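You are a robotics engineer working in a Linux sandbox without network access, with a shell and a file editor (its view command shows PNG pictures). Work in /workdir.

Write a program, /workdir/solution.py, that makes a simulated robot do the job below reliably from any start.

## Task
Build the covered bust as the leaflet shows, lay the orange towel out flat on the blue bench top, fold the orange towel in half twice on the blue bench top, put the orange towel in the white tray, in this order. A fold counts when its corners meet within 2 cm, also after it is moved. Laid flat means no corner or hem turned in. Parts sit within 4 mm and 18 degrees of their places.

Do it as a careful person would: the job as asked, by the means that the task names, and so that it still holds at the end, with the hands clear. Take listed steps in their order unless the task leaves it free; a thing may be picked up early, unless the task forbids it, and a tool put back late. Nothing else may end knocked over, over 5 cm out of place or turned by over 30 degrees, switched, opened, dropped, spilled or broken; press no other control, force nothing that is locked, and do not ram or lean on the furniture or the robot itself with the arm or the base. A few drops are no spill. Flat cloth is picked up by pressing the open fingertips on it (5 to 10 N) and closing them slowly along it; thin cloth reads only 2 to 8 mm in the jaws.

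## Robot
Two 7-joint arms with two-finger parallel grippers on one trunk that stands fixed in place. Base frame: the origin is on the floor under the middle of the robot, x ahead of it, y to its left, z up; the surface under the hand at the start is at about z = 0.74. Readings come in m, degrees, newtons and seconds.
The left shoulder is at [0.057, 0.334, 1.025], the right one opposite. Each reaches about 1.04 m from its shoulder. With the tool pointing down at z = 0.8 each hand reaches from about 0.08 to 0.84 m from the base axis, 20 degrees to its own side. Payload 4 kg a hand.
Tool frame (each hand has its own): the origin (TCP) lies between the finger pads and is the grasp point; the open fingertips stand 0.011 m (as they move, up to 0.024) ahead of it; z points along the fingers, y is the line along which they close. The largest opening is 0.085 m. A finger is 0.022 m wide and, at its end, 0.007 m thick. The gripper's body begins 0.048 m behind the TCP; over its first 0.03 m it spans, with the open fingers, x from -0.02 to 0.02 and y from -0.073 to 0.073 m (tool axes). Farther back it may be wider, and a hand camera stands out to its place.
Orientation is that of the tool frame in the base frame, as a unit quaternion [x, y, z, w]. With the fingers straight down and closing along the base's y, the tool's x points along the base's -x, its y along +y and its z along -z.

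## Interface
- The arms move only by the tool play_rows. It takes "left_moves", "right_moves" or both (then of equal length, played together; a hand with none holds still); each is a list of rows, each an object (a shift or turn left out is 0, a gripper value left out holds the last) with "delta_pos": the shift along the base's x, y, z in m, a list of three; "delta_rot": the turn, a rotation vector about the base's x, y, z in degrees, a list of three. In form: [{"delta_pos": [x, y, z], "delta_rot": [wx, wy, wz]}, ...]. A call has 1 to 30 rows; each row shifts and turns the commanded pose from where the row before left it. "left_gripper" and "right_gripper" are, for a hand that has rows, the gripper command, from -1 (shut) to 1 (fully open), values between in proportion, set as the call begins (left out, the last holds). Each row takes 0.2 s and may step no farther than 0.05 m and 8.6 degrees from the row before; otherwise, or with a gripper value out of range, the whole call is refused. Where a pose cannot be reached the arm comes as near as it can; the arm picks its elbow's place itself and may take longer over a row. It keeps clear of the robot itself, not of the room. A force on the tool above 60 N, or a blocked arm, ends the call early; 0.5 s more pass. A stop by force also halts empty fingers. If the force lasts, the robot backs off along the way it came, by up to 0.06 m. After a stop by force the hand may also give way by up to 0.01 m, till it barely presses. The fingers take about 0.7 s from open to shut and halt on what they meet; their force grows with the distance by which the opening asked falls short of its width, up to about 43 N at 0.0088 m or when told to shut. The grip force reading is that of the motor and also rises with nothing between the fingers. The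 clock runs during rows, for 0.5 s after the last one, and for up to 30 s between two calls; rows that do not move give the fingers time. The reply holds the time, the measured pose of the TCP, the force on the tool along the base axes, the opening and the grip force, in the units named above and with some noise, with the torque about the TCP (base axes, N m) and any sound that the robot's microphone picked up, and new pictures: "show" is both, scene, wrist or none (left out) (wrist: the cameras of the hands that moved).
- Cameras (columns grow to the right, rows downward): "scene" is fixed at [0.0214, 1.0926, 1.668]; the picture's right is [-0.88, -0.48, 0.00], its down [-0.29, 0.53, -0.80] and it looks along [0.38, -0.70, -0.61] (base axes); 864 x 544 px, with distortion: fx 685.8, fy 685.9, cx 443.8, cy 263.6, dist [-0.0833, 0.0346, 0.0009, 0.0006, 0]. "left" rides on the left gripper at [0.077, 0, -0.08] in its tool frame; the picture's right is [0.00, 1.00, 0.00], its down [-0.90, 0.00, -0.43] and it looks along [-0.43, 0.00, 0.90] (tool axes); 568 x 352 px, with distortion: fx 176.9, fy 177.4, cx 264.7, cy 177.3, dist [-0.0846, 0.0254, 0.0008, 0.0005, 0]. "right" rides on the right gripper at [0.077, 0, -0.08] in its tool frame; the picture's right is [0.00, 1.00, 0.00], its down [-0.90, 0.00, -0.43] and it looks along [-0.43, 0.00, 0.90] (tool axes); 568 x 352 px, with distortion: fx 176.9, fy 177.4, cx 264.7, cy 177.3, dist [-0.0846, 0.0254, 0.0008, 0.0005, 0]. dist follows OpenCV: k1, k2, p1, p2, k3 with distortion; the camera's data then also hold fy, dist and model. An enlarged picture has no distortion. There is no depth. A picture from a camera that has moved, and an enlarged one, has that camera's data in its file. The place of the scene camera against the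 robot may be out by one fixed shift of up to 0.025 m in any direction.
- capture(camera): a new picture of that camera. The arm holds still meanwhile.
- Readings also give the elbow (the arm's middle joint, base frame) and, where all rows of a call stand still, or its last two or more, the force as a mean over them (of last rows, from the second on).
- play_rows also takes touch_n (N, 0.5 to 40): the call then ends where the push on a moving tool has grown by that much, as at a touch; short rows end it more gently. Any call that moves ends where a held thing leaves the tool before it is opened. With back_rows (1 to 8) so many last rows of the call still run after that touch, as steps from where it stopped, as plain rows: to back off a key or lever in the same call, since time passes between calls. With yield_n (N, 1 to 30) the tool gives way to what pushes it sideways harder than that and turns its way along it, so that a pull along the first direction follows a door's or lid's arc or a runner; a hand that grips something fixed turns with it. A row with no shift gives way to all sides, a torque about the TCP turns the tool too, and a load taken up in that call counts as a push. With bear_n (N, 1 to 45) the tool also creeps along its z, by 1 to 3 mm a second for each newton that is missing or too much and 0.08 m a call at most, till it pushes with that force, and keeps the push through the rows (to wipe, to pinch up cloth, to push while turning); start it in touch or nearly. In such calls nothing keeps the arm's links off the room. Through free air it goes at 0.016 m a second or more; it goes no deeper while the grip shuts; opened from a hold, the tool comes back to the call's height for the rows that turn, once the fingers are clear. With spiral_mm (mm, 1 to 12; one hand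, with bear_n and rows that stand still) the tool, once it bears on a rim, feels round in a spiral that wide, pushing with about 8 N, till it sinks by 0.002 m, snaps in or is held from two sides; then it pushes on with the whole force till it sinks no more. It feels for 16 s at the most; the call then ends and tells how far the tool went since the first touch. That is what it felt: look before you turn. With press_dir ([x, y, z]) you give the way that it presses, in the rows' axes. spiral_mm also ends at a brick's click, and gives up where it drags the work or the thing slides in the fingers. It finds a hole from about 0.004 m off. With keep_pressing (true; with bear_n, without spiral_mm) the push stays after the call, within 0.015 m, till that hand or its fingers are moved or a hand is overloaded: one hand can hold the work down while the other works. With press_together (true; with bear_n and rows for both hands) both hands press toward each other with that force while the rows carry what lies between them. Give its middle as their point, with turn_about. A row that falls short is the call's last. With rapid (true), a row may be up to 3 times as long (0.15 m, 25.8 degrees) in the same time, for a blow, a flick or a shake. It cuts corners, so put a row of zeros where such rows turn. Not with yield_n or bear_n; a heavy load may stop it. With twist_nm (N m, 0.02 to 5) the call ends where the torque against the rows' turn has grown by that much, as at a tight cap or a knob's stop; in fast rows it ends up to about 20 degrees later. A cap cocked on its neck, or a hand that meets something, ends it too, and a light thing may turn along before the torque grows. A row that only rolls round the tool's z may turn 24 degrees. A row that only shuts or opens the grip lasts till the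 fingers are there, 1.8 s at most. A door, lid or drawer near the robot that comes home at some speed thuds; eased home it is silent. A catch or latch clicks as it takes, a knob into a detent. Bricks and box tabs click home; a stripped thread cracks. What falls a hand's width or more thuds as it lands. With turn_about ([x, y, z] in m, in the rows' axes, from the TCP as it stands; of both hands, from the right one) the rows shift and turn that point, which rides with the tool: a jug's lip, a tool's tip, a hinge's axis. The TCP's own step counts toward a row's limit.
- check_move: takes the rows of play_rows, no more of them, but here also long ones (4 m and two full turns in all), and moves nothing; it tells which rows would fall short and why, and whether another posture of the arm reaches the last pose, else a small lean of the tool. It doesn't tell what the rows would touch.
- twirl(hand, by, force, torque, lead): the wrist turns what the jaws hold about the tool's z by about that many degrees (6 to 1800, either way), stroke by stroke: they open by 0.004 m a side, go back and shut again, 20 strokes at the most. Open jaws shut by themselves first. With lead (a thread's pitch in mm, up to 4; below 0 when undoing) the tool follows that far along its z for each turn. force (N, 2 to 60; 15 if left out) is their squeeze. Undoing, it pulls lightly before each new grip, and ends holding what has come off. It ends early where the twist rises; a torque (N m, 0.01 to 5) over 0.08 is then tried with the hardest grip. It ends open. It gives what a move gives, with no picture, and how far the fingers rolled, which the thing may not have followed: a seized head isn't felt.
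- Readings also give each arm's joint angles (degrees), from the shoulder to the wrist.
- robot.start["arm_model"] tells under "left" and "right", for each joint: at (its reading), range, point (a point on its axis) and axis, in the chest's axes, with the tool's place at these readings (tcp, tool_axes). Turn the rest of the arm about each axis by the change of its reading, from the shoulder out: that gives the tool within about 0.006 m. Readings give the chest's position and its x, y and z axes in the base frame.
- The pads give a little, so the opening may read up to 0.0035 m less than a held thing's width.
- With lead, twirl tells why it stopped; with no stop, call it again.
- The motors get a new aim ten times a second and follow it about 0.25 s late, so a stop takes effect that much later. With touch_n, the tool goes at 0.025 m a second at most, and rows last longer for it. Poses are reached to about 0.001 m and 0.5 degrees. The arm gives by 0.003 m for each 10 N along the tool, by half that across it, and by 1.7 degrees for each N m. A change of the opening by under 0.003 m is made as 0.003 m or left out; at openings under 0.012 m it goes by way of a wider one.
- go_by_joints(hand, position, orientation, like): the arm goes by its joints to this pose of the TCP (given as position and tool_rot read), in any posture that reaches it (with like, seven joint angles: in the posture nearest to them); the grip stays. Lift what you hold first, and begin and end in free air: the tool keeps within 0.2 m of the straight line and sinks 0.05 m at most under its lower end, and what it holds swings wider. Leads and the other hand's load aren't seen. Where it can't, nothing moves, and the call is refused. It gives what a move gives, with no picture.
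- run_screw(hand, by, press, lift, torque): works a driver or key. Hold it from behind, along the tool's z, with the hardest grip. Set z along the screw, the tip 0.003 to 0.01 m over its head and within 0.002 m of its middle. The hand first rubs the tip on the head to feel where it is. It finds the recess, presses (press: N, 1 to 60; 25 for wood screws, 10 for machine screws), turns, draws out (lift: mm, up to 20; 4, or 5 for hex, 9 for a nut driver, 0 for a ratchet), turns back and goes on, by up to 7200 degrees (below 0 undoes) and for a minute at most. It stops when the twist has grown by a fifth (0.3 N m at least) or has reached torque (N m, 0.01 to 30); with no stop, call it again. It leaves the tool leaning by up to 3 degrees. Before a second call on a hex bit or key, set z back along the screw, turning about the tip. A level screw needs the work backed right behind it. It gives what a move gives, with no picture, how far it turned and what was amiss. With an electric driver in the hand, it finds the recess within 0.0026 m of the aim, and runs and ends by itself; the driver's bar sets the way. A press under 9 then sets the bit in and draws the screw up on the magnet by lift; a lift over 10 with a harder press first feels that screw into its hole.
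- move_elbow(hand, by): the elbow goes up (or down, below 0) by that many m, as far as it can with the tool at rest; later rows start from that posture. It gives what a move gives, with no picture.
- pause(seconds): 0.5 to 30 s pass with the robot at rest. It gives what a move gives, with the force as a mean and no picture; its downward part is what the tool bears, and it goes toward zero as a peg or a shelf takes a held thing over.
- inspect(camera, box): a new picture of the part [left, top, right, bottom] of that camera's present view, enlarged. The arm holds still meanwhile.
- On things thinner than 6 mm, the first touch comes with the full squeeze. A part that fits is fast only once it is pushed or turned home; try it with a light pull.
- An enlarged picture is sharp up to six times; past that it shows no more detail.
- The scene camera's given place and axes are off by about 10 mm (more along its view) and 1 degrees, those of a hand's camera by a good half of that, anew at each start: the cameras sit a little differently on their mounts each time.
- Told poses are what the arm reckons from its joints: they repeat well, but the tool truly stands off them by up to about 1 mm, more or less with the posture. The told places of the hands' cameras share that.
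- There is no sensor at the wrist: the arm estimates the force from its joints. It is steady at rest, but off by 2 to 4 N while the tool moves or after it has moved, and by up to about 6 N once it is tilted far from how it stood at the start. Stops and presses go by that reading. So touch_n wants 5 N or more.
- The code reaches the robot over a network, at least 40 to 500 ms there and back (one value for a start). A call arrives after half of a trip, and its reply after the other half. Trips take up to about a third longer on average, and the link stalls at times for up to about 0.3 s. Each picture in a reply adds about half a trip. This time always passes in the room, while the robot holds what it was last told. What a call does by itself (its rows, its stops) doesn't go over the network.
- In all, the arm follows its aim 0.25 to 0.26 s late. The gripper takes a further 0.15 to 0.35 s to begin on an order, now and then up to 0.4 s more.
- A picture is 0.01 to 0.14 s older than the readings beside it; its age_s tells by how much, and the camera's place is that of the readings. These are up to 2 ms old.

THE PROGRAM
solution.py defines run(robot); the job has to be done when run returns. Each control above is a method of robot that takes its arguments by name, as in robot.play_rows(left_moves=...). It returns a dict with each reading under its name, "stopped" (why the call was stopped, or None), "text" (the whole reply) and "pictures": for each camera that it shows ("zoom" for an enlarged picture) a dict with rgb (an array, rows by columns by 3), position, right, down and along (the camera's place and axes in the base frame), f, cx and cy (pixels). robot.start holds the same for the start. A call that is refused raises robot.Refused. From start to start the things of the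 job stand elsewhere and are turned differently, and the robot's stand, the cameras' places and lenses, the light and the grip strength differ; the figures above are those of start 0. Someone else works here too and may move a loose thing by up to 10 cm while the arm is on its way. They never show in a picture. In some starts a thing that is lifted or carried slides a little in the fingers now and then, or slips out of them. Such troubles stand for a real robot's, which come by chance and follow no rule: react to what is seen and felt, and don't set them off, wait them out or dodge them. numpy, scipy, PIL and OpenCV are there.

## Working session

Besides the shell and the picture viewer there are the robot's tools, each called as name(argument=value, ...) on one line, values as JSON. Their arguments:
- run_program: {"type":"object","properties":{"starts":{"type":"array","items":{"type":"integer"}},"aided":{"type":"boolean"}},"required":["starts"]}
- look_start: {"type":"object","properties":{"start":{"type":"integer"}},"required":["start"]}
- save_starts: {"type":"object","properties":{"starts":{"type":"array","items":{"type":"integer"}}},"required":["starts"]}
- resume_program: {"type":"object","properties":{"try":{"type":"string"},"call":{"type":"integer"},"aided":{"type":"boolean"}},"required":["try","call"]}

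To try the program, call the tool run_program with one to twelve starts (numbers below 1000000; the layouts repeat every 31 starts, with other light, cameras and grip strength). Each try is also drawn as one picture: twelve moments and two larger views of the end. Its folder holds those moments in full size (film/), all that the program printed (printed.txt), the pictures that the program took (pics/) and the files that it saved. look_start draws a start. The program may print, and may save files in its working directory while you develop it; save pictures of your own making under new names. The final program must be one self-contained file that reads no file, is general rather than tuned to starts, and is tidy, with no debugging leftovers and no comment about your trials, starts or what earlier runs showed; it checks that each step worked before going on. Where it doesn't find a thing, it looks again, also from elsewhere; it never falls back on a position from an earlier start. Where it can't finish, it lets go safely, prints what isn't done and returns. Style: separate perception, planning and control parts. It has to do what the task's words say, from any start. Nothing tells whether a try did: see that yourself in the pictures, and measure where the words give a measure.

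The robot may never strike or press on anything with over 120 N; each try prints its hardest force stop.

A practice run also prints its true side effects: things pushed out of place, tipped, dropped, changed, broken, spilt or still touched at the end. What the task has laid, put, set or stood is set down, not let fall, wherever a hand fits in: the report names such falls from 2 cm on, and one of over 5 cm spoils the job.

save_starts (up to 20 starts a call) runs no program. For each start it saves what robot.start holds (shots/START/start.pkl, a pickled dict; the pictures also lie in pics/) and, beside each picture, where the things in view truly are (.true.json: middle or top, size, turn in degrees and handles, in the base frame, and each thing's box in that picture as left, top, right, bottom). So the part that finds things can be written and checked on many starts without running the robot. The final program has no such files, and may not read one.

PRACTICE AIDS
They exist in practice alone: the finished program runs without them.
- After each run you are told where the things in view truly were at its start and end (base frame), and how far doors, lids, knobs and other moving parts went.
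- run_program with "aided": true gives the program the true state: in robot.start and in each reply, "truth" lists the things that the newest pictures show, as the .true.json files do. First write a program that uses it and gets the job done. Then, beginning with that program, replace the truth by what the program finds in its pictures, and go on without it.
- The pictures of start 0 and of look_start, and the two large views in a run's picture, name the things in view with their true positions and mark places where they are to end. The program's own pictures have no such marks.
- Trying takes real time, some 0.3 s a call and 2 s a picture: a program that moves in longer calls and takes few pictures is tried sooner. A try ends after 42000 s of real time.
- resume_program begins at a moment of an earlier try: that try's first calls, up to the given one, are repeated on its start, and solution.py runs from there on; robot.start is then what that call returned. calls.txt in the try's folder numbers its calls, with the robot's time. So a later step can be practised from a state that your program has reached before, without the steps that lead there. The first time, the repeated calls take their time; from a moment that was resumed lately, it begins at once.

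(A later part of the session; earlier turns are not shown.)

```bash
cd /workdir && cat src/10_camera.py src/50_control.py src/55_work.py
```

```text
# ======================================================================================
# Perception: cameras
# ======================================================================================

CAMERA_PLACE = np.array([0.077, 0.0, -0.08])
CAMERA_AXES = np.array([[0.0, -0.903, -0.43], [1.0, 0.0, 0.0], [0.0, -0.43, 0.903]])

# Tests on redness, yellowness and lightness against the bench top.
MATERIALS = {
    "bench": lambda red, yellow, light: (yellow < 0.06) & (red < 0.06),
    "clear": lambda red, yellow, light: (yellow < 0.17) & (red < 0.08),
    "tint": lambda red, yellow, light: (yellow - red > 0.055) & (red < 0.07) & (yellow < 0.22),
    "stone": lambda red, yellow, light: ((yellow - red > 0.105) & (yellow > 0.17) & (red > 0.05) & (red < 0.3)
                                         & (light > -1.0)),
    "black": lambda red, yellow, light: (red > 0.08) & (red < 0.3) & (yellow - red < 0.14) & (light < 0.1),
    "white": lambda red, yellow, light: (red > 0.08) & (red < 0.3) & (yellow - red < 0.14) & (light > 0.4),
    "wood": lambda red, yellow, light: (red > 0.3) & (yellow < 0.9) & (yellow - red < 0.2),
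    "brass": lambda red, yellow, light: (yellow > 0.7) & (red < 0.6 * yellow),
    "orange": lambda red, yellow, light: (red > 0.6) & (yellow > 0.8),
    "cloth": lambda red, yellow, light: (red > 0.43) & (yellow > 0.42),
    "stripe": lambda red, yellow, light: (red <= 0.43) & (yellow > 0.2) & (light > 0.1),
}


def disc(width):
    return cv2.getStructuringElement(cv2.MORPH_ELLIPSE, (width, width))


class View:
    """An enlarged picture of a hand camera, corrected for the camera's seat on its mount and its colour cast."""

    def __init__(self, picture, mount, bench_tone=0.0):
        self.picture, self.bench_tone = picture, bench_tone
        self.rgb = np.ascontiguousarray(picture["rgb"], np.uint8)
        self.f = picture["f"]
        self.middle = np.array([picture["cx"], picture["cy"]])
        told = np.stack([picture["right"], picture["down"], picture["along"]], axis=1)
        self.origin = np.asarray(picture["position"]) + told @ mount[:3]
        self.axes = told @ Rotation.from_rotvec(mount[3:]).as_matrix()

    @cached_property
    def tone(self):
        """Logarithms of red over green, green over blue and brightness, each less the bench's."""
        red, green, blue = np.log(cv2.GaussianBlur(self.rgb.astype(np.float32), (0, 0), 1.2) + 3).transpose(2, 0, 1)
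        return np.dstack([red - green, green - blue, green]) - np.float32(self.bench_tone)

    def shows(self, material, least=5):
        """Mask of the patches of that material that are at least so many pixels wide."""
        mask = MATERIALS[material](*self.tone.transpose(2, 0, 1)).astype(np.uint8)
        return cv2.morphologyEx(mask, cv2.MORPH_OPEN, disc(least))

    def project(self, points):
        local = (np.asarray(points) - self.origin) @ self.axes
        return local[..., :2] / np.maximum(local[..., 2:], 1e-3) * self.f + self.middle

    def rays(self, pixels):
        flat = (np.asarray(pixels) - self.middle) / self.f
        rays = np.concatenate([flat, np.ones_like(flat[..., :1])], axis=-1) @ self.axes.T
        return rays / np.linalg.norm(rays, axis=-1, keepdims=True)

    def sample(self, spots, height=0.0):
        """The colours at rows of spots on the level so high over the bench."""
        pixels = self.project(np.insert(spots, 2, BENCH_Z + height, axis=-1)).astype(np.float32)
        return cv2.remap(self.rgb.astype(np.float32), pixels, None, cv2.INTER_LINEAR)

    def pixel_size(self, point):
        return (point - self.origin) @ self.axes[:, 2] / self.f

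    def on_level(self, pixels, height=0.0):
        """Where the pixels' rays meet the level so high over the bench."""
        rays = self.rays(pixels)
        return self.origin[:2] + rays[..., :2] * (BENCH_Z + height - self.origin[2]) / rays[..., 2:]


def find_bench_tone(pictures):
    """The commonest tone among the bluer pixels, which is that of the bench top."""
    tones = np.concatenate([View(picture, np.zeros(6)).tone[::6, ::6].reshape(-1, 3) for picture in pictures])
    blueness = -tones[:, :2].sum(axis=1)
    return np.median(tones[blueness > np.percentile(blueness, 85) - 0.08], axis=0)


def find_specks(rgb):
    """Pixels of the small light marks on a plain surface."""
    plain = cv2.medianBlur(rgb, 21).astype(np.float32)
    window = np.ones((15, 15), np.uint8)
    spread = (cv2.dilate(plain, window) - cv2.erode(plain, window)) / (plain + 15)
    even = spread.max(axis=2) < 0.16
    if not even.any():
        return np.zeros((0, 2))
    lift = (cv2.GaussianBlur(rgb[..., 0].astype(np.float32), (0, 0), 1.0) - plain[..., 0]) / (plain[..., 0] + 15)
    limit = max(0.09, 7 * np.median(np.abs(lift[even])))
    count, labels, stats, _ = cv2.connectedComponentsWithStats((lift > limit).astype(np.uint8))
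    specks = []
    for label in range(1, count):
        left, top, width, height, area = stats[label]
        if not 3 <= area <= 200 or max(width, height) > 20:
            continue
        v, u = np.nonzero(labels[top:top + height, left:left + width] == label)
        v, u = v + top, u + left
        if even[v, u].all() and min(u.min(), v.min()) > 0 and u.max() < rgb.shape[1] - 1 and v.max() < rgb.shape[0] - 1:
            weight = np.maximum(lift[v, u] - 0.4 * lift[v, u].max(), 0)
            specks.append([u @ weight / weight.sum(), v @ weight / weight.sum()])
    return np.reshape(specks, (-1, 2))


def fit_mount(stations):
    """The camera's shift and turn on its mount that make the bench's specks agree from all stations.

    A station is a list of pictures from one pose. Where too few specks agree, the camera is taken to sit as told.
    """
    seen = [[(picture, find_specks(np.ascontiguousarray(picture["rgb"], np.uint8))) for picture in pictures]
            for pictures in stations]
    seen = [station for station in seen if sum(len(specks) for _, specks in station) >= 5]
    couples = [(i, j) for i in range(len(seen)) for j in range(i)]

    def places(mount):
        return [np.concatenate([View(picture, mount).on_level(specks) for picture, specks in station])
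                for station in seen]

    def misfit(mount):
        spots = places(mount)
        gaps = np.concatenate([(spots[i][a] - spots[j][b]).ravel() for i, j, a, b in matches])
        return np.r_[gaps / 0.0005, mount[:3] / 0.005, mount[3:] / 0.01]

    mount, matches = np.zeros(6), []
    spots = places(mount)
    for i, j in couples:
        shifts = spots[i][:, None] - spots[j][None]
        a, b = np.nonzero(np.linalg.norm(shifts, axis=2) < 0.035)
        if len(a):
            agree = np.linalg.norm(shifts[a, b][:, None] - shifts[a, b][None], axis=2) < 0.003
            best = agree[agree.sum(axis=1).argmax()]
            if best.sum() >= 7:
                matches.append((i, j, a[best], b[best]))
    if len(matches) < 3:
        return np.zeros(6)
    for gate in (0.004, 0.003, 0.002):
        mount = least_squares(misfit, mount, loss="cauchy", x_scale=0.001).x
        spots, matches = places(mount), []
        for i, j in couples:
            gaps, nearest = cKDTree(spots[j]).query(spots[i])
            matches.append((i, j, np.nonzero(gaps < gate)[0], nearest[gaps < gate]))
    if sum(len(match[2]) for match in matches) < 40:
        return np.zeros(6)
    return least_squares(misfit, mount, loss="soft_l1", x_scale=0.001).x


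# ======================================================================================
# Control
# ======================================================================================

FULL_OPENING = 0.085
HOME = {hand: (np.array([0.38, side * 0.33, 1.09]), np.array([side * 90.0, 0, 0])) for hand, side in SIDE.items()}
DOWN = [0, 0, -1]
EASY_POSTURE = [0, 10, 0, 95, 0, 75, 75]


def gripper_command(opening):
    return float(np.clip(2 * opening / FULL_OPENING - 1, -1, 1))


class Arms:
    """Moves the two hands along waypoints (position, attitude) and keeps their latest readings."""

    def __init__(self, robot):
        self.robot = robot
        self.reading = robot.start
        self.lens = {hand: robot.start["pictures"][hand] for hand in SIDE}
        self.mount = {hand: np.zeros(6) for hand in SIDE}
        self.bench_tone = {hand: np.zeros(3) for hand in SIDE}
        self.yaw = {hand: heading(self.position(hand) - SHOULDER[hand])
                    + side * (165 - self.reading[hand + "_joint angles"][6]) for hand, side in SIDE.items()}

    def position(self, hand):
        return np.array(self.reading[hand + "_position"])

    def rotation(self, hand):
        return Rotation.from_quat(self.reading[hand + "_tool_rot"])

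    def attitude(self, hand):
        return tool_attitude(self.rotation(hand), self.yaw[hand])

    def waypoint(self, hand):
        return self.position(hand), self.attitude(hand)

    def width(self, hand):
        return self.reading[hand + "_width"]

    def force(self, hand):
        return np.array(self.reading[hand + "_force"])

    def _rows(self, paths, step, turn):
        """Rows that take the hands through their waypoints together, and where they end."""
        now = {hand: self.waypoint(hand) for hand in paths}
        rows = {hand: [] for hand in paths}
        for waypoints in zip(*paths.values()):
            goal = {hand: (now[hand][0] if position is None else np.array(position, float),
                           now[hand][1] if attitude is None else np.r_[attitude, 0.0, 0.0][:3])
                    for hand, (position, attitude) in zip(paths, waypoints)}
            count = max(1, *(int(np.ceil(max(np.linalg.norm(goal[hand][0] - now[hand][0]) / step,
                                             np.linalg.norm(goal[hand][1] - now[hand][1]) / turn)))
                             for hand in paths))
            for hand in paths:
                attitudes = np.linspace(now[hand][1], goal[hand][1], count + 1)
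                for before, after in zip(attitudes, attitudes[1:]):
                    change = tool_rotation(after) * tool_rotation(before).inv()
                    rows[hand].append({"delta_pos": ((goal[hand][0] - now[hand][0]) / count).tolist(),
                                       "delta_rot": change.as_rotvec(degrees=True).tolist()})
            now = goal
        return rows, now

    def follow(self, paths, step=0.045, turn=8.0, opening=None, rest=0, **options):
        """Play paths {hand: waypoints}; None in a waypoint keeps that part. True if all got to their ends."""
        rows, ends = self._rows(paths, step, turn)
        for hand in paths:
            rows[hand] += [{"delta_pos": [0, 0, 0]}] * rest
            if opening is not None:
                options[hand + "_gripper"] = gripper_command(opening)
        chunk = 20 if any(abs(ends[hand][1][0] - self.yaw[hand]) > 150 for hand in paths) else 30
        for first in range(0, len(rows[hand]), chunk):
            moves = {hand + "_moves": rows[hand][first:first + chunk] for hand in paths}
            self.reading = self.robot.play_rows(**moves, **options)
            for hand in paths:
                self.yaw[hand] = self.attitude(hand)[0]
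            if self.reading["stopped"]:
                return False
        return all(np.linalg.norm(self.position(hand) - position) < 0.012
                   and np.linalg.norm(self.attitude(hand) - attitude) < 5 for hand, (position, attitude) in ends.items())

    def go(self, hand, position=None, attitude=None, **options):
        return self.follow({hand: [(position, attitude)]}, **options)

    def shift(self, hand, by, **options):
        return self.go(hand, self.position(hand) + by, **options)

    def grip(self, hands, opening, rest=1, **options):
        """Set the opening with the hands at rest."""
        for hand in hands:
            options[hand + "_moves"] = [{"delta_pos": [0, 0, 0]}] * rest
            options[hand + "_gripper"] = gripper_command(opening)
        self.reading = self.robot.play_rows(**options)

    def pinch(self, pinches):
        """Press the open fingertips down and gather the cloth for the pinches {hand: pinch}, which are of one kind."""
        (_, _, opening, press), steps = next(iter(pinches.values())), 4
        self.grip(pinches, opening, rest=5, bear_n=press, press_dir=DOWN)
        for step in range(1, steps + 1):
            orders = {hand + "_gripper": gripper_command(opening * (1 - step / steps)) for hand in pinches}
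            for hand, pinch in pinches.items():
                orders[hand + "_moves"] = [{"delta_pos": [*(pinch.inward * opening / 2 / steps).tolist(), 0]}, {"delta_pos": [0, 0, 0]}]
            self.reading = self.robot.play_rows(**orders, bear_n=press, press_dir=DOWN)

    def close_slowly(self, hand):
        for opening in (0.04, 0.025, 0.012, 0):
            self.grip([hand], opening, rest=2)

    def unpinch(self, hands, opening):
        """Open the fingers with a light press, which spreads again what they had gathered."""
        for share in np.linspace(0, 1, 4):
            self.grip(hands, share * opening, rest=2 + (share == 0), bear_n=4, press_dir=DOWN)
        self.follow({hand: [raised(self.waypoint(hand), 0.07)] for hand in hands}, step=0.015)

    def drag(self, shifts, opening):
        """Press the fingertips lightly on the cloth and slide it by the shifts {hand: shift}."""
        self.grip(shifts, opening, rest=4, bear_n=5, press_dir=DOWN)
        orders = {hand + "_moves": [{"delta_pos": [*(shift / 10).tolist(), 0]}] * 10 for hand, shift in shifts.items()}
        self.reading = self.robot.play_rows(**orders, bear_n=5, press_dir=DOWN)

    def hold_down(self, hand):
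        """Press the shut fingers down until the hand is next moved."""
        self.grip([hand], 0, rest=4, bear_n=8, press_dir=DOWN, keep_pressing=True)

    def tension(self):
        """Twice the pull of what the hands hold between them."""
        return (self.force("right") - self.force("left")) @ unit(self.position("left") - self.position("right"))

    def can_follow(self, paths):
        rows, _ = self._rows(paths, 0.2, 40)
        try:
            text = self.robot.check_move(**{hand + "_moves": rows[hand] for hand in paths})["text"]
        except self.robot.Refused:
            return False
        return "short" not in text

    def set_down(self):
        """Lower whatever the hands hold until it bears on something, and open them."""
        hands = [hand for hand in SIDE if self.width(hand) > 0.0008 and self.reading[hand + "_finger_force"] > 10]
        if hands:
            self.follow({hand: [(at_height(self.position(hand), 0.03), None)] for hand in hands}, step=0.005, touch_n=7)
            self.grip(hands, FULL_OPENING, rest=4)

    def go_home(self):
        """Raise both hands and draw them in, and undo any awkward posture of the arms."""
        self.follow({hand: [(np.r_[self.position(hand)[:2], max(self.position(hand)[2], 1.0)], None),
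                            (HOME[hand][0], [self.yaw[hand]])] for hand in SIDE})
        for hand, (position, attitude) in HOME.items():
            try:
                self.reading = self.robot.go_by_joints(hand=hand, position=position.tolist(), like=EASY_POSTURE,
                                                       orientation=tool_rotation(attitude).as_quat().tolist())
                self.yaw[hand] = attitude[0]
            except self.robot.Refused:
                self.go(hand, position, attitude)

    def look(self, hand, target, radius):
        """An enlarged view of the hand's camera that takes in that radius round the target."""
        lens, rotation = self.lens[hand], self.rotation(hand)
        local = (rotation.inv().apply(target - self.position(hand)) - CAMERA_PLACE) @ CAMERA_AXES
        flat = local[:2] / local[2]
        flat *= 1 + lens["dist"][0] * (flat @ flat) + lens["dist"][1] * (flat @ flat) ** 2
        size = np.array(lens["rgb"].shape[1::-1])
        half = np.clip(radius * lens["f"] / local[2], size[1] / 12, size[1] / 2)
        middle = np.clip(flat * lens["f"] + [lens["cx"], lens["cy"]], half, size - half)
        return self._enlarge(hand, np.r_[middle - half, middle + half])

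    def look_around(self, hand):
        """Four overlapping views that take in what the hand's camera sees clear of the fingers."""
        return [self._enlarge(hand, np.array([left, top, left + 216, top + 134]))
                for top in (0, 100) for left in (70, 244)]

    def _enlarge(self, hand, box):
        reply = self.robot.inspect(camera=hand, box=np.round(box).astype(int).tolist())
        return View(reply["pictures"]["zoom"], self.mount[hand], self.bench_tone[hand])


# ======================================================================================
# Job: knowing the bench and getting about it
# ======================================================================================

# yaw, lean forward, lean outward, and the spots that the left and the right camera look at
SURVEY = [(30, 0, 0, (0.58, 0.12), (0.58, -0.33)), (95, 12, 0, (0.60, 0.30), (0.60, -0.22)),
          (170, 20, 0, (0.60, 0.45), (0.60, -0.08)), (240, 10, 0, (0.58, 0.30), (0.58, -0.22)),
          (180, 15, 0, (0.58, 0.10), (0.58, -0.38)), (100, 12, 10, (0.62, 0.48), (0.58, -0.12))]


class Workplace:
    """What is known of the things on the bench, and the hands' ways round them."""

    def __init__(self, arms):
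        self.arms = arms
        self.plan = None
        self.poses = dict.fromkeys((STAND, *PARTS, COVER))
        self.built = []

    def survey(self, stations=SURVEY):
        """Look the bench over with both hands. The first look also calibrates their cameras."""
        arms, pictures = self.arms, {hand: [] for hand in SIDE}
        arms.go_home()
        for yaw, forward, outward, *spots in stations:
            arms.follow({hand: [viewpoint(at_height(spot, 0), [side * yaw, forward, side * outward], 0.38, 12)]
                         for (hand, side), spot in zip(SIDE.items(), spots)}, rest=1)
            for hand in SIDE:
                pictures[hand].append([view.picture for view in arms.look_around(hand)])
        arms.follow({hand: [HOME[hand]] for hand in SIDE})
        if self.plan is None:
            for hand in SIDE:
                arms.mount[hand] = fit_mount(pictures[hand])
                arms.bench_tone[hand] = find_bench_tone(sum(pictures[hand], []))
        views = [View(picture, arms.mount[hand], arms.bench_tone[hand])
                 for hand in SIDE for picture in sum(pictures[hand], [])]
        self.plan = BenchPlan(views)
        for thing, old in self.poses.items():
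            if thing is STAND and old is not None:
                found = find(views, thing)
                old[:2] = old[:2] if found is None else found[:2]
            elif thing not in self.built:
                self.poses[thing] = find(views, thing)
                debug('surveyed', thing, self.poses[thing])

    def obstacles(self, *but):
        columns = [self.plan.columns()]
        for thing, pose in self.poses.items():
            if thing in self.built and thing not in but:
                columns.append(columns_of(thing, *seat_pose(thing, self.poses[STAND])))
            elif thing not in but and pose is not None:
                columns.append(columns_of(thing, pose))
        return np.vstack(columns)

    def travel(self, hand, goal, held=None, load=np.zeros((0, 4)), **options):
        """Go to the waypoint over whatever stands in between, feeling the way down where room is scarce.

        The load is balls in the tool frame.
        """
        balls = np.vstack([hand_balls(max(self.arms.width(hand), options.get("opening", 0))), load])
        columns = self.obstacles(held)
        path = route(hand, self.arms.waypoint(hand), goal, balls, columns)
        if len(load) or min(clearance(waypoint, balls, columns) for waypoint in between(*path[-2:])) > 0.02:
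            return self.arms.follow({hand: path}, rest=1, **options)
        if not self.arms.follow({hand: path[:-1]}, **options):
            return False
        if not self.arms.go(hand, *goal, rest=1, touch_n=12):
            debug(f'travel short {goal} {self.arms.waypoint(hand)} {self.arms.reading[hand + "_joint angles"]}')
            self.arms.go(hand, *path[-2], step=0.02)
            return False
        return True

    def view_of(self, hand, spot, radius, height=0.3, aside=(0, 0)):
        """A view of the spot from that height and that far aside, or from as near there as the hand gets."""
        target = at_height(spot, 0.02)
        for extra in (0, 0.05, 0.1):
            goal = best_viewpoint(hand, target, np.r_[aside, height + extra], self.arms.yaw[hand], self.obstacles())
            if goal is not None:
                self.travel(hand, goal, opening=FULL_OPENING)
                break
        return self.arms.look(hand, target, radius)
```

```bash
cd /workdir && cat src/30_cloth.py src/40_plan.py
```

```text
# ======================================================================================
# Perception: the towel
# ======================================================================================

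TOWEL_WIDTH, TOWEL_LENGTH = 0.274, 0.375  # the stripes run beside the short hems
STRIPES = np.repeat(np.float32([0, 1, 0, 1, 0]), [12, 18, 13, 18, 12])  # their lightness, each half millimetre across
STRIPES_INSET = 0.0415  # from the hem to the middle of the pair
# hems: the directions of the two edges that leave the tip; striped: which of them has the stripes beside it;
# score: how much it looks like one of the towel's own corners rather than the end of a fold
Corner = namedtuple("Corner", "tip hems striped score")
Box = namedtuple("Box", "corners axes sides")  # corners: near left, near right, far right, far left


class Cloth:
    """The towel's outline and stripes, as a view from above shows them."""

    def __init__(self, view, near, height=0.002):
        self.view, self.height = view, height
        self.grid = grid = Grid(near[:2] - 0.35, near[:2] + 0.35, 0.001)
        orange, stripes = (grid.draw(view, view.shows(material, 1), height) for material in ("cloth", "stripe"))
        body = cv2.morphologyEx(orange, cv2.MORPH_OPEN, grid.disc(0.008))
        orange &= cv2.dilate(cv2.morphologyEx(body, cv2.MORPH_CLOSE, grid.disc(0.045)), grid.disc(0.01))
        banded = orange | stripes & cv2.morphologyEx(orange, cv2.MORPH_CLOSE, grid.disc(0.09))
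        patches = contours_of(cv2.medianBlur(cv2.morphologyEx(banded, cv2.MORPH_CLOSE, disc(5)), 3))
        patch = max(patches, key=cv2.contourArea, default=np.zeros((1, 1, 2), np.int32))
        self.mask = cv2.fillPoly(np.zeros_like(orange), [patch], 1)
        self.stripes = self.mask & stripes
        self.outline = grid.outline(patch)
        self.area = self.mask.sum() * grid.cell ** 2
        self.middle = grid.spots(self.mask).mean(axis=0)
        in_sight = cv2.erode(grid.draw(view, np.ones(view.rgb.shape[:2], np.uint8), height), disc(9), borderValue=0)
        self.whole = bool(grid.sample(in_sight, self.outline).all())

    def edge(self, index, way, start, end):
        """The outline's points between those distances from one of its points, going that way round."""
        points = self.outline[(index + way * np.arange(int(2 * end / self.grid.cell))) % len(self.outline)]
        far = np.maximum.accumulate(np.linalg.norm(points - points[0], axis=1))
        return points[(far >= min(start, far[-1])) & (far <= end)]

    @cached_property
    def corners(self):
        """The points of the outline, the likest to one of the towel's own corners first."""
        ahead, behind = (np.roll(self.outline, steps, axis=0) for steps in (-18, 18))
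        bulge = np.linalg.norm((ahead + behind) / 2 - self.outline, axis=1) * self.grid.sample(self.mask, (ahead + behind) / 2)
        peaks = np.nonzero((bulge > 0.007) & (bulge == maximum_filter1d(bulge, 31, mode="wrap")))[0]
        peaks = peaks[np.diff(peaks, prepend=-9) > 8]
        return sorted(map(self.corner_at, peaks), key=lambda corner: -corner.score)

    def corner_at(self, index):
        tip = self.outline[index]
        edges = [self.edge(index, way, 0.004, 0.026) for way in (1, -1)]
        hems = np.array([unit(edge[len(edge) // 2:].mean(axis=0) - edge[:len(edge) // 2 + 1].mean(axis=0)) for edge in edges])
        bend = np.degrees(np.arccos(np.clip(hems[0] @ hems[1], -1, 1)))
        blunt = 0.0
        if 30 < bend < 150:
            reach = np.linalg.solve(np.c_[hems[0], -hems[1]], edges[1].mean(axis=0) - edges[0].mean(axis=0))[0]
            blunt = np.linalg.norm(edges[0].mean(axis=0) + reach * hems[0] - tip)

        def striped(along, inside):
            spots = np.array(list(product(np.linspace(*along, 12), np.linspace(*inside, 12))))
            return [self.grid.sample(self.stripes, tip + spots @ order).mean() for order in (hems, hems[::-1])]

        crossing = striped((0.022, 0.05), (0.004, 0.022))
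        score = (np.exp(-((bend - 90) / 35) ** 2 - (blunt / 0.008) ** 2) * min(max(crossing) / 0.35 + 0.05, 1)
                 * (1 - min(crossing)) ** 2 * (1 - striped((0.002, 0.018), (0.002, 0.018))[0]) ** 4)
        return Corner(tip, hems, int(np.argmin(crossing)), float(score))

    def hem_from(self, corner, hem):
        """The outline from the corner on for as long as it runs smoothly, and so still is that hem."""
        index = np.linalg.norm(self.outline - corner.tip, axis=1).argmin()
        points = self.edge(index, 1 - 2 * hem, 0, TOWEL_WIDTH)[::6]
        ways = np.array([heading(b - a) for a, b in zip(points, points[3:])]) - heading(corner.hems[hem])
        kinks = (np.abs(wrap(ways[3:] - ways[:-3])) > 28) | (np.abs(wrap(ways[3:])) > 45)
        return points[:np.argmax(np.r_[kinks, True]) + 4]

    @cached_property
    def box(self):
        """The least rectangle round the outline, with its axes (about along x and y) and its sides along them."""
        middle, _, angle = cv2.minAreaRect(self.outline.astype(np.float32))
        axes = turned(np.eye(2), wrap(angle, 90))
        sides = np.ptp(self.outline @ axes.T, axis=0)
        return Box(middle + np.array([[-1, 1], [-1, -1], [1, -1], [1, 1]]) * sides / 2 @ axes, axes, sides)

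    def shortfall(self, side):
        """How far the outline stays inside that side of its box (near, right, far, left), along the side."""
        return cKDTree(self.outline).query(np.linspace(*self.box.corners[[side, (side + 1) % 4]], 25))[0]

    @cached_property
    def corner_gaps(self):
        """How far the outline stays from each corner of its quadrilateral."""
        return cKDTree(self.outline).query(self.quadrilateral[0])[0]

    def nearest_inside(self, spot, inset):
        """The point nearest to the spot that lies so far inside the outline."""
        spots = self.grid.spots(cv2.distanceTransform(self.mask, cv2.DIST_L2, 5) * self.grid.cell >= inset)
        return spots[np.linalg.norm(spots - spot, axis=1).argmin()]

    @cached_property
    def quadrilateral(self):
        """The four corners in which the outline's straightened sides meet, and how far the outline is off them."""
        corners = self.box.corners
        for _ in range(3):
            gaps = np.array([distance_to_segment(self.outline, a, b) for a, b in zip(corners, np.roll(corners, -1, axis=0))])
            sides = [self.outline[gaps.argmin(axis=0) == side].astype(np.float32) for side in range(4)]
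            if min(map(len, sides)) < 20:
                return corners, np.inf
            lines = [cv2.fitLine(side, cv2.DIST_L1, 0, 1e-4, 1e-4).reshape(2, 2) for side in sides]
            corners = np.array([a[1] + a[0] * np.linalg.lstsq(np.c_[a[0], -b[0]], b[1] - a[1], rcond=None)[0][0]
                                for a, b in zip(lines[-1:] + lines[:-1], lines)])
        return corners, max(gaps.min(axis=0).max(), cKDTree(self.outline).query(corners)[0].max())

    def lies_flat(self):
        """Whether the outline is the whole towel's rectangle, with its long side across the bench."""
        corners, off = self.quadrilateral
        sides = np.linalg.norm(corners - np.roll(corners, 1, axis=0), axis=1)
        return self.whole and off < 0.008 and np.abs(sides - [TOWEL_WIDTH, TOWEL_LENGTH] * 2).max() < 0.008

    def lies_open(self):
        """Whether the towel lies across the bench with no more than a hem or a corner turned in."""
        return self.area > 0.84 * TOWEL_WIDTH * TOWEL_LENGTH and np.abs(self.box.sides - [TOWEL_WIDTH, TOWEL_LENGTH]).max() < 0.05

    def axis_near(self, way):
        return max(np.r_[self.box.axes, -self.box.axes], key=lambda axis: axis @ way)

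    def overhang(self, end, side):
        """How far the lower layers stand out from the top layer's corner, toward that striped end and that open side.

        The top layer's stripes run to its corner; where they step aside, they are those of a lower layer.
        """
        axes = np.array([self.axis_near(end), self.axis_near(side)])
        outline = (self.outline - self.middle) @ axes.T
        along, across = outline[:, 0].max() + np.arange(-0.1, 0, 0.0005), np.arange(0, 0.1, 0.001)
        green = self.view.sample(self.middle + np.dstack(np.meshgrid(along, across)) @ axes, self.height)[..., 1]
        match = cv2.matchTemplate(green, STRIPES[None], cv2.TM_CCOEFF)
        course, strength = along[match.argmax(axis=1) + len(STRIPES) // 2], match.max(axis=1)
        steps = np.abs(course[4:] - course[:-4]) > 0.0022
        last = np.argmax(np.r_[steps | (strength[2:-2] < 0.5 * strength[0]), True]) + 2
        corner = np.array([course[max(last - 5, 0)] + STRIPES_INSET, across[last]])
        return outline[(outline > corner - 0.07).all(axis=1)].max(axis=0, initial=0) - corner

    def span(self, way, aside):
        """How far the outline reaches along that way, on the line that runs so far to the left of its middle."""
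        along, across = ((self.outline - self.middle) @ np.c_[way, turned(way, 90)]).T
        along = along[np.abs(across - aside) < 0.018]
        return np.ptp(along) if len(along) else 0.0

    def lies_halved(self, crease_side):
        """Whether the towel is doubled along its length, with the upper corners on the lower ones."""
        ahead = self.axis_near(crease_side)
        left = turned(ahead, 90)
        return (self.whole and abs(self.span(left, 0) - TOWEL_LENGTH - 0.003) < 0.011
                and all(abs(self.span(ahead, aside) - TOWEL_WIDTH / 2) < 0.01 for aside in (-0.13, 0, 0.13))
                and all(self.overhang(end, -ahead).max() < 0.008 for end in (left, -left)))

    def lies_quartered(self, crease_side):
        """Whether the doubled towel is folded once more, with its four corners together."""
        ahead = self.axis_near(crease_side)
        left = turned(ahead, 90)
        return (self.whole and all(abs(self.span(ahead, aside) - TOWEL_LENGTH / 2) < 0.0075 for aside in (-0.04, 0.04))
                and all(abs(self.span(left, aside) - TOWEL_WIDTH / 2) < slack for aside, slack in ((0.065, 0.011), (-0.06, 0.018)))
                and self.overhang(-ahead, left).max() < 0.0105)

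    def still_at(self, view, spot):
        """Whether a later view shows the towel round that spot as this one did."""
        spots = spot + np.array(list(product(np.linspace(-0.035, 0.035, 15), repeat=2)))
        orange, bare = (self.grid.sample(self.grid.draw(view, mask, 0.004), spots)
                        for mask in (view.shows("cloth"), view.shows("bench") & (view.tone[..., 2] > -0.6)))
        changed = np.where(self.grid.sample(self.mask, spots), bare, orange)
        return changed.mean() < 0.2


def distance_to_segment(points, start, end):
    shares = np.clip((points - start) @ (end - start) / max((end - start) @ (end - start), 1e-12), 0, 1)
    return np.linalg.norm(points - start - shares[:, None] * (end - start), axis=1)


# ======================================================================================
# Planning: reach, clearance, viewpoints and routes
# ======================================================================================
# A waypoint is (position, attitude). Obstacles are upright columns, rows of [x, y, radius, top].

SHOULDER = {"left": np.array([0.058, 0.334, 1.025]), "right": np.array([0.058, -0.334, 1.025])}
UPPER_ARM, FOREARM, WRIST_TO_TOOL = 0.421, 0.314, 0.3095
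FINGERTIP = 0.022


def unwound(hand, position, attitude):
    """The same attitude, with its yaw taken from the one turn that the wrist can roll through."""
    middle = heading(position - SHOULDER[hand]) + SIDE[hand] * 170
    return np.r_[middle + wrap(attitude[0] - middle), attitude[1:]]


def reachable(hand, position, attitude):
    """Whether the waypoint suits the arm's length and the wrist's bend and roll, with the elbow up."""
    along = tool_rotation(attitude).apply(UP)
    wrist = position - along * WRIST_TO_TOOL - SHOULDER[hand]
    span, outward = np.linalg.norm(wrist), unit(wrist)
    if not 0.27 < span < 0.728:
        return False
    ahead = (span ** 2 + FOREARM ** 2 - UPPER_ARM ** 2) / (2 * span * FOREARM)
    forearm = ahead * outward - np.sqrt(1 - ahead ** 2) * unit(UP - outward[2] * outward)
    roll = SIDE[hand] * (attitude[0] - heading(position - SHOULDER[hand]))
    return forearm @ along > -0.36 and 15 < roll < 310


def leaned_to_reach(hand, position, attitude):
    """The waypoint, with the fingers leaned away from the shoulder as far as the arm's length asks."""
    outward = np.r_[0, unit((position - SHOULDER[hand])[:2])]
    leans = [attitude + lean * outward for lean in range(0, 60, 3)]
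    return position, next((lean for lean in leans if reachable(hand, position, lean)), attitude)


def hand_balls(opening):
    """The hand, as balls [x, y, z, radius] in the tool frame."""
    half = opening / 2
    side = np.array([[0, half + 0.002, 0.008, 0.012], [0, half + 0.005, -0.015, 0.012],
                     [0, half + 0.018, -0.035, 0.018], *([x, 0.052 + 0.1 * opening, -0.061, 0.018] for x in (-0.009, 0.009)),
                     [0.082, 0.008, -0.09, 0.026], [0.055, 0.02, -0.165, 0.03]])
    trunk = [[0, 0, -0.085, 0.04], [0, 0, -0.13, 0.045], [0, 0, -0.18, 0.048], [0, 0, -0.24, 0.05], [0, 0, -0.31, 0.055]]
    return np.vstack([side, side * [1, -1, 1, 1], trunk])


def columns_of(thing, pose, level=0.0):
    """Columns that enclose a thing."""
    balls = thing.solid.balls
    centres = placed(balls[:, :3], pose, level)
    if thing is HEAD:
        return np.c_[centres[:, :2], balls[:, 3], centres[:, 2] + balls[:, 3]]
    if thing is NECK:
        return np.c_[placed([[-0.002, 0, 0], [0.014, 0, 0]], pose)[:, :2], [0.02, 0.019], BENCH_Z + level + np.array([0.048, 0.064])]
    body = [*pose[:2], np.linalg.norm(balls[:, :2], axis=1).max() + 0.002, centres[:, 2].max()]
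    return np.array([body, [*pose[:2], 0.014 if thing is COVER else 0.004, body[3] + 0.022]])


def clearance(waypoint, balls, columns):
    """The least gap between the obstacles and these balls of the tool frame."""
    centres = waypoint[0] + tool_rotation(waypoint[1]).apply(balls[:, :3])
    beside = np.linalg.norm(centres[:, None, :2] - columns[:, :2], axis=2) - columns[:, 2]
    above = centres[:, None, 2] - columns[:, 3]
    return (np.hypot(np.maximum(beside, 0), np.maximum(above, 0)) - balls[:, 3:]).min(initial=1.0)


def route(hand, start, goal, balls, columns):
    """Waypoints up, across and down to the goal, at the least height that clears the obstacles."""
    shares = np.linspace(0, 1, 2 + int(np.linalg.norm((goal[0] - start[0])[:2]) / 0.02 + abs(goal[1] - start[1])[0] / 15))
    needed = min(0.015, *(clearance(end, balls, columns) - 0.002 for end in (start, goal)))
    for height in np.arange(max(start[0][2], goal[0][2]), 1.15, 0.015):
        path = [leaned_to_reach(hand, np.r_[(start[0] + share * (goal[0] - start[0]))[:2], height],
                                start[1] + share * (goal[1] - start[1])) for share in shares]
        if min(clearance(waypoint, balls, columns) for waypoint in path) >= needed:
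            break
    return [path[0], path[len(path) // 2], path[-1], goal]


def between(start, end):
    return list(zip(np.linspace(start[0], end[0], 8), np.linspace(start[1], end[1], 8)))


def viewpoint(target, attitude, distance, lean=0.0):
    """The waypoint from which the hand's camera sees the target at that distance, so far off the tool's axis."""
    sight = np.array([-np.sin(np.radians(lean)), 0, np.cos(np.radians(lean))])
    attitude = np.r_[attitude, 0.0, 0.0][:3]
    return target - tool_rotation(attitude).apply(CAMERA_PLACE + sight * distance), attitude


def best_viewpoint(hand, target, offset, near_yaw, columns):
    """A waypoint that puts the camera about at that offset from the target, with a clear sight of it."""
    options = []
    for yaw in SIDE[hand] * np.arange(30, 300, 15):
        for lean, back in product(range(0, 50, 10), (0, 0.04, 0.08, 0.14, 0.2)):
            outward = unit((target - SHOULDER[hand])[:2])
            attitude = np.r_[yaw, lean * outward]
            camera = target + offset - np.r_[back * outward, 0]
            x, y, z = tool_rotation(attitude).inv().apply(target - camera)
            askew = max(abs(np.degrees(np.arctan2(-x, z)) - 10) - 12, 0) + max(abs(np.degrees(np.arctan2(y, z))) - 15, 0)
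            options.append((abs(yaw - near_yaw) / 10 + lean / 5 + 2 * askew + 400 * back,
                            camera - tool_rotation(attitude).apply(CAMERA_PLACE), attitude))
    for _, position, attitude in sorted(options, key=lambda option: option[0]):
        if reachable(hand, position, attitude) and clearance((position, attitude), hand_balls(0.085), columns) > 0.015:
            return position, attitude
    return None


# ======================================================================================
# Planning: grasps of the bust's parts and the cover
# ======================================================================================

STAND_PEG = -0.0218
# point: of the tool, in the thing's frame; seat: where the thing's origin ends, along the stand's nose and up;
# peg: the height of the peg or step that it goes over
Hold = namedtuple("Hold", "point width opening turns seat peg")
HOLDS = {
    PLINTH: Hold([0, 0, 0.026], 0.046, 0.066, range(0, 360, 90), (STAND_PEG, 0.020), 0.014),
    NECK: Hold([0.0062, 0, 0.034], 0.0372, 0.058, (0, 180), (STAND_PEG, 0.042), 0.020),
    HEAD: Hold([0.005, 0, 0.030], 0.040, 0.060, (0, 180), (STAND_PEG + 0.0137, 0.090), 0.016),
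    COVER: Hold([0, 0, 0.174], 0.027, 0.060, range(0, 360, 15), (0, 0.014), 0.006),
}


def seat_pose(thing, stand):
    along, level = HOLDS[thing].seat
    return np.r_[stand[:2] + along * direction(stand[2]), stand[2]], level


def hand_on(hand, thing, grasp, pose, level=0.0):
    """The waypoint of a hand that has that grasp (an attitude in the thing's frame) of a thing at that pose."""
    position = placed(HOLDS[thing].point, pose, level)
    return position, unwound(hand, position, np.r_[grasp[0] + pose[2], turned(grasp[1:], pose[2])])


def choose_grasp(hand, thing, pose, goal, level, rise, columns):
    """The grasp with which the hand is best clear and within reach where it takes the thing and where it sets it.

    Returns the grasp, the goal with the yaw that suits it, and the gap that is left.
    """
    balls, best = hand_balls(HOLDS[thing].opening), (-np.inf, None, None, -1.0)
    goal_yaws = {360: [0], 90: [0, 90, 180, 270], 0: range(0, 360, 30)}[thing.period]
    for turn, pitch, roll in product(HOLDS[thing].turns, (0, 12, -12, 24, -24), (0, 6, -6) if thing.period else (0,)):
        grasp = np.r_[turn, turned([pitch, roll], turn)]
        taking = hand_on(hand, thing, grasp, pose)
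        if not reachable(hand, taking[0] + 0.03 * UP, taking[1]):
            continue
        gap_taking = clearance(taking, balls, columns)
        for extra in goal_yaws:
            setting = hand_on(hand, thing, grasp, goal + [0, 0, extra], level)
            if reachable(hand, setting[0] + rise * UP, setting[1]):
                gap = min(gap_taking, clearance(setting, balls, columns))
                score = 1000 * min(gap, 0.02) - abs(pitch) / 6 - abs(roll) - abs(setting[1][0] - taking[1][0]) / 100
                if score > best[0]:
                    best = score, grasp, goal + [0, 0, extra], gap
    return best[1:]


def probe_offsets():
    """Offsets (along and across the fingers' width) at which to feel for a peg, the likeliest first."""
    offsets = 0.0022 * np.array([(i + j / 2, 0.866 * j) for i in range(-5, 6) for j in range(-3, 4)])
    odds = np.linalg.norm(offsets / [0.007, 0.005], axis=1)
    return offsets[np.argsort(odds)][:np.sum(odds < 1)]


def free_spots(plan, columns):
    """Spots in front of the left arm with room round them, the roomiest first."""
    spots = np.array(list(product(np.arange(0.4, 0.68, 0.03), np.arange(0.0, 0.62, 0.03))))
    gaps = (np.linalg.norm(spots[:, None] - columns[:, :2], axis=2) - columns[:, 2]).min(axis=1, initial=1.0)
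    return spots[np.argsort(-np.minimum(gaps, plan.room(spots) + 0.03))]


def grasps_of_fallen(points):
    """Firm grasps (waypoint, width, flaw) with level jaws of a thing with these points on its surface."""
    middle, grasps = points.mean(axis=0), []
    pads = np.array(list(product(np.arange(-0.04, 0.041, 0.005), np.arange(-0.05, 0.03, 0.005))))
    for yaw, pitch in product(range(0, 180, 10), range(-60, 61, 12)):
        attitude = np.r_[yaw, pitch * direction(yaw)]
        tool = tool_rotation(attitude)
        local = tool.inv().apply(points - middle)
        beside, ahead = (local[:, ::2] - pads[:, None]).transpose(2, 0, 1)
        outside = np.maximum(np.abs(beside) - 0.011, ahead - FINGERTIP)
        for pad, edge, depth in zip(pads, outside, ahead):
            firm, loose = local[edge < -0.002], local[edge < 0.003]
            if len(firm) < 12 or depth.min() < -0.04:
                continue
            touches = [np.average(firm, axis=0, weights=np.exp(side * firm[:, 1] / 0.0007)) for side in (1, -1)]
            width = np.ptp(firm[:, 1])
            slope, skew = np.ptp(loose[:, 1]) - width, np.linalg.norm((touches[0] - touches[1])[::2])
            if 0.006 < width < 0.064 and slope < 0.004 and skew < 0.002 + 0.2 * width:
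                centre = np.mean(touches, axis=0)
                position = middle + tool.apply([pad[0], centre[1], pad[1]])
                flaw = 2 * slope + skew + 0.15 * np.linalg.norm(centre)
                grasps += [((position, attitude + [turn, 0, 0]), width, flaw) for turn in (0, 180)]
    return sorted(grasps, key=lambda grasp: grasp[2])


def over_bench(waypoint, opening):
    """Whether fingertips, knuckles and camera stay above the bench."""
    tips = [[x, side * (opening / 2 + 0.007), FINGERTIP + 0.002, 0.001] for x in (-0.011, 0.011) for side in (1, -1)]
    balls = np.vstack([tips, hand_balls(opening) + [0, 0, 0, 0.002]])
    balls = balls[(balls[:, 2] > FINGERTIP) | (balls[:, 2] < -0.02)]
    return (waypoint[0][2] + tool_rotation(waypoint[1]).apply(balls[:, :3])[:, 2] - balls[:, 3]).min() > BENCH_Z


def righting_moves(hand, thing, rotation, shift, spot, columns):
    """Moves (taking, setting, width) that stand a fallen part up on the spot, or else lay it there the handy way round."""
    def handy(waypoint, opening):
        return (over_bench(waypoint, opening) and reachable(hand, waypoint[0] + 0.06 * UP, waypoint[1])
                and np.linalg.norm(waypoint[1][1:]) < 65 and clearance(waypoint, hand_balls(opening), columns) > 0.004)

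    surface = thing.solid.surface()
    grasps = [((position, unwound(hand, position, attitude)), width)
              for (position, attitude), width, _ in grasps_of_fallen(rotation.apply(surface) + shift)]
    grasps = [(taking, width) for taking, width in grasps if handy(taking, width + 0.018)]
    turn = heading(SHOULDER[hand][:2] - spot) - heading(rotation.apply(UP))
    upright = [(Rotation.from_euler("z", yaw, degrees=True), BENCH_Z) for yaw in range(0, 360, 30)]
    lying = [(Rotation.from_euler("z", turn, degrees=True) * rotation, BENCH_Z - rotation.apply(surface)[:, 2].min())]
    for goals in (upright, lying):
        for taking, width in grasps:
            settings = []
            for goal, height in goals:
                change = goal * rotation.inv()
                position = change.apply(taking[0] - shift) + np.r_[spot, height]
                attitude = unwound(hand, position, tool_attitude(change * tool_rotation(taking[1]), 0))
                if np.linalg.norm(attitude[1:]) > 65:
                    break
                if handy((position, attitude), width + 0.018):
                    settings.append((position, attitude))
            if settings:
                yield taking, min(settings, key=lambda end: np.linalg.norm((end[1] - taking[1]) * [0.3, 1, 1])), width
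```

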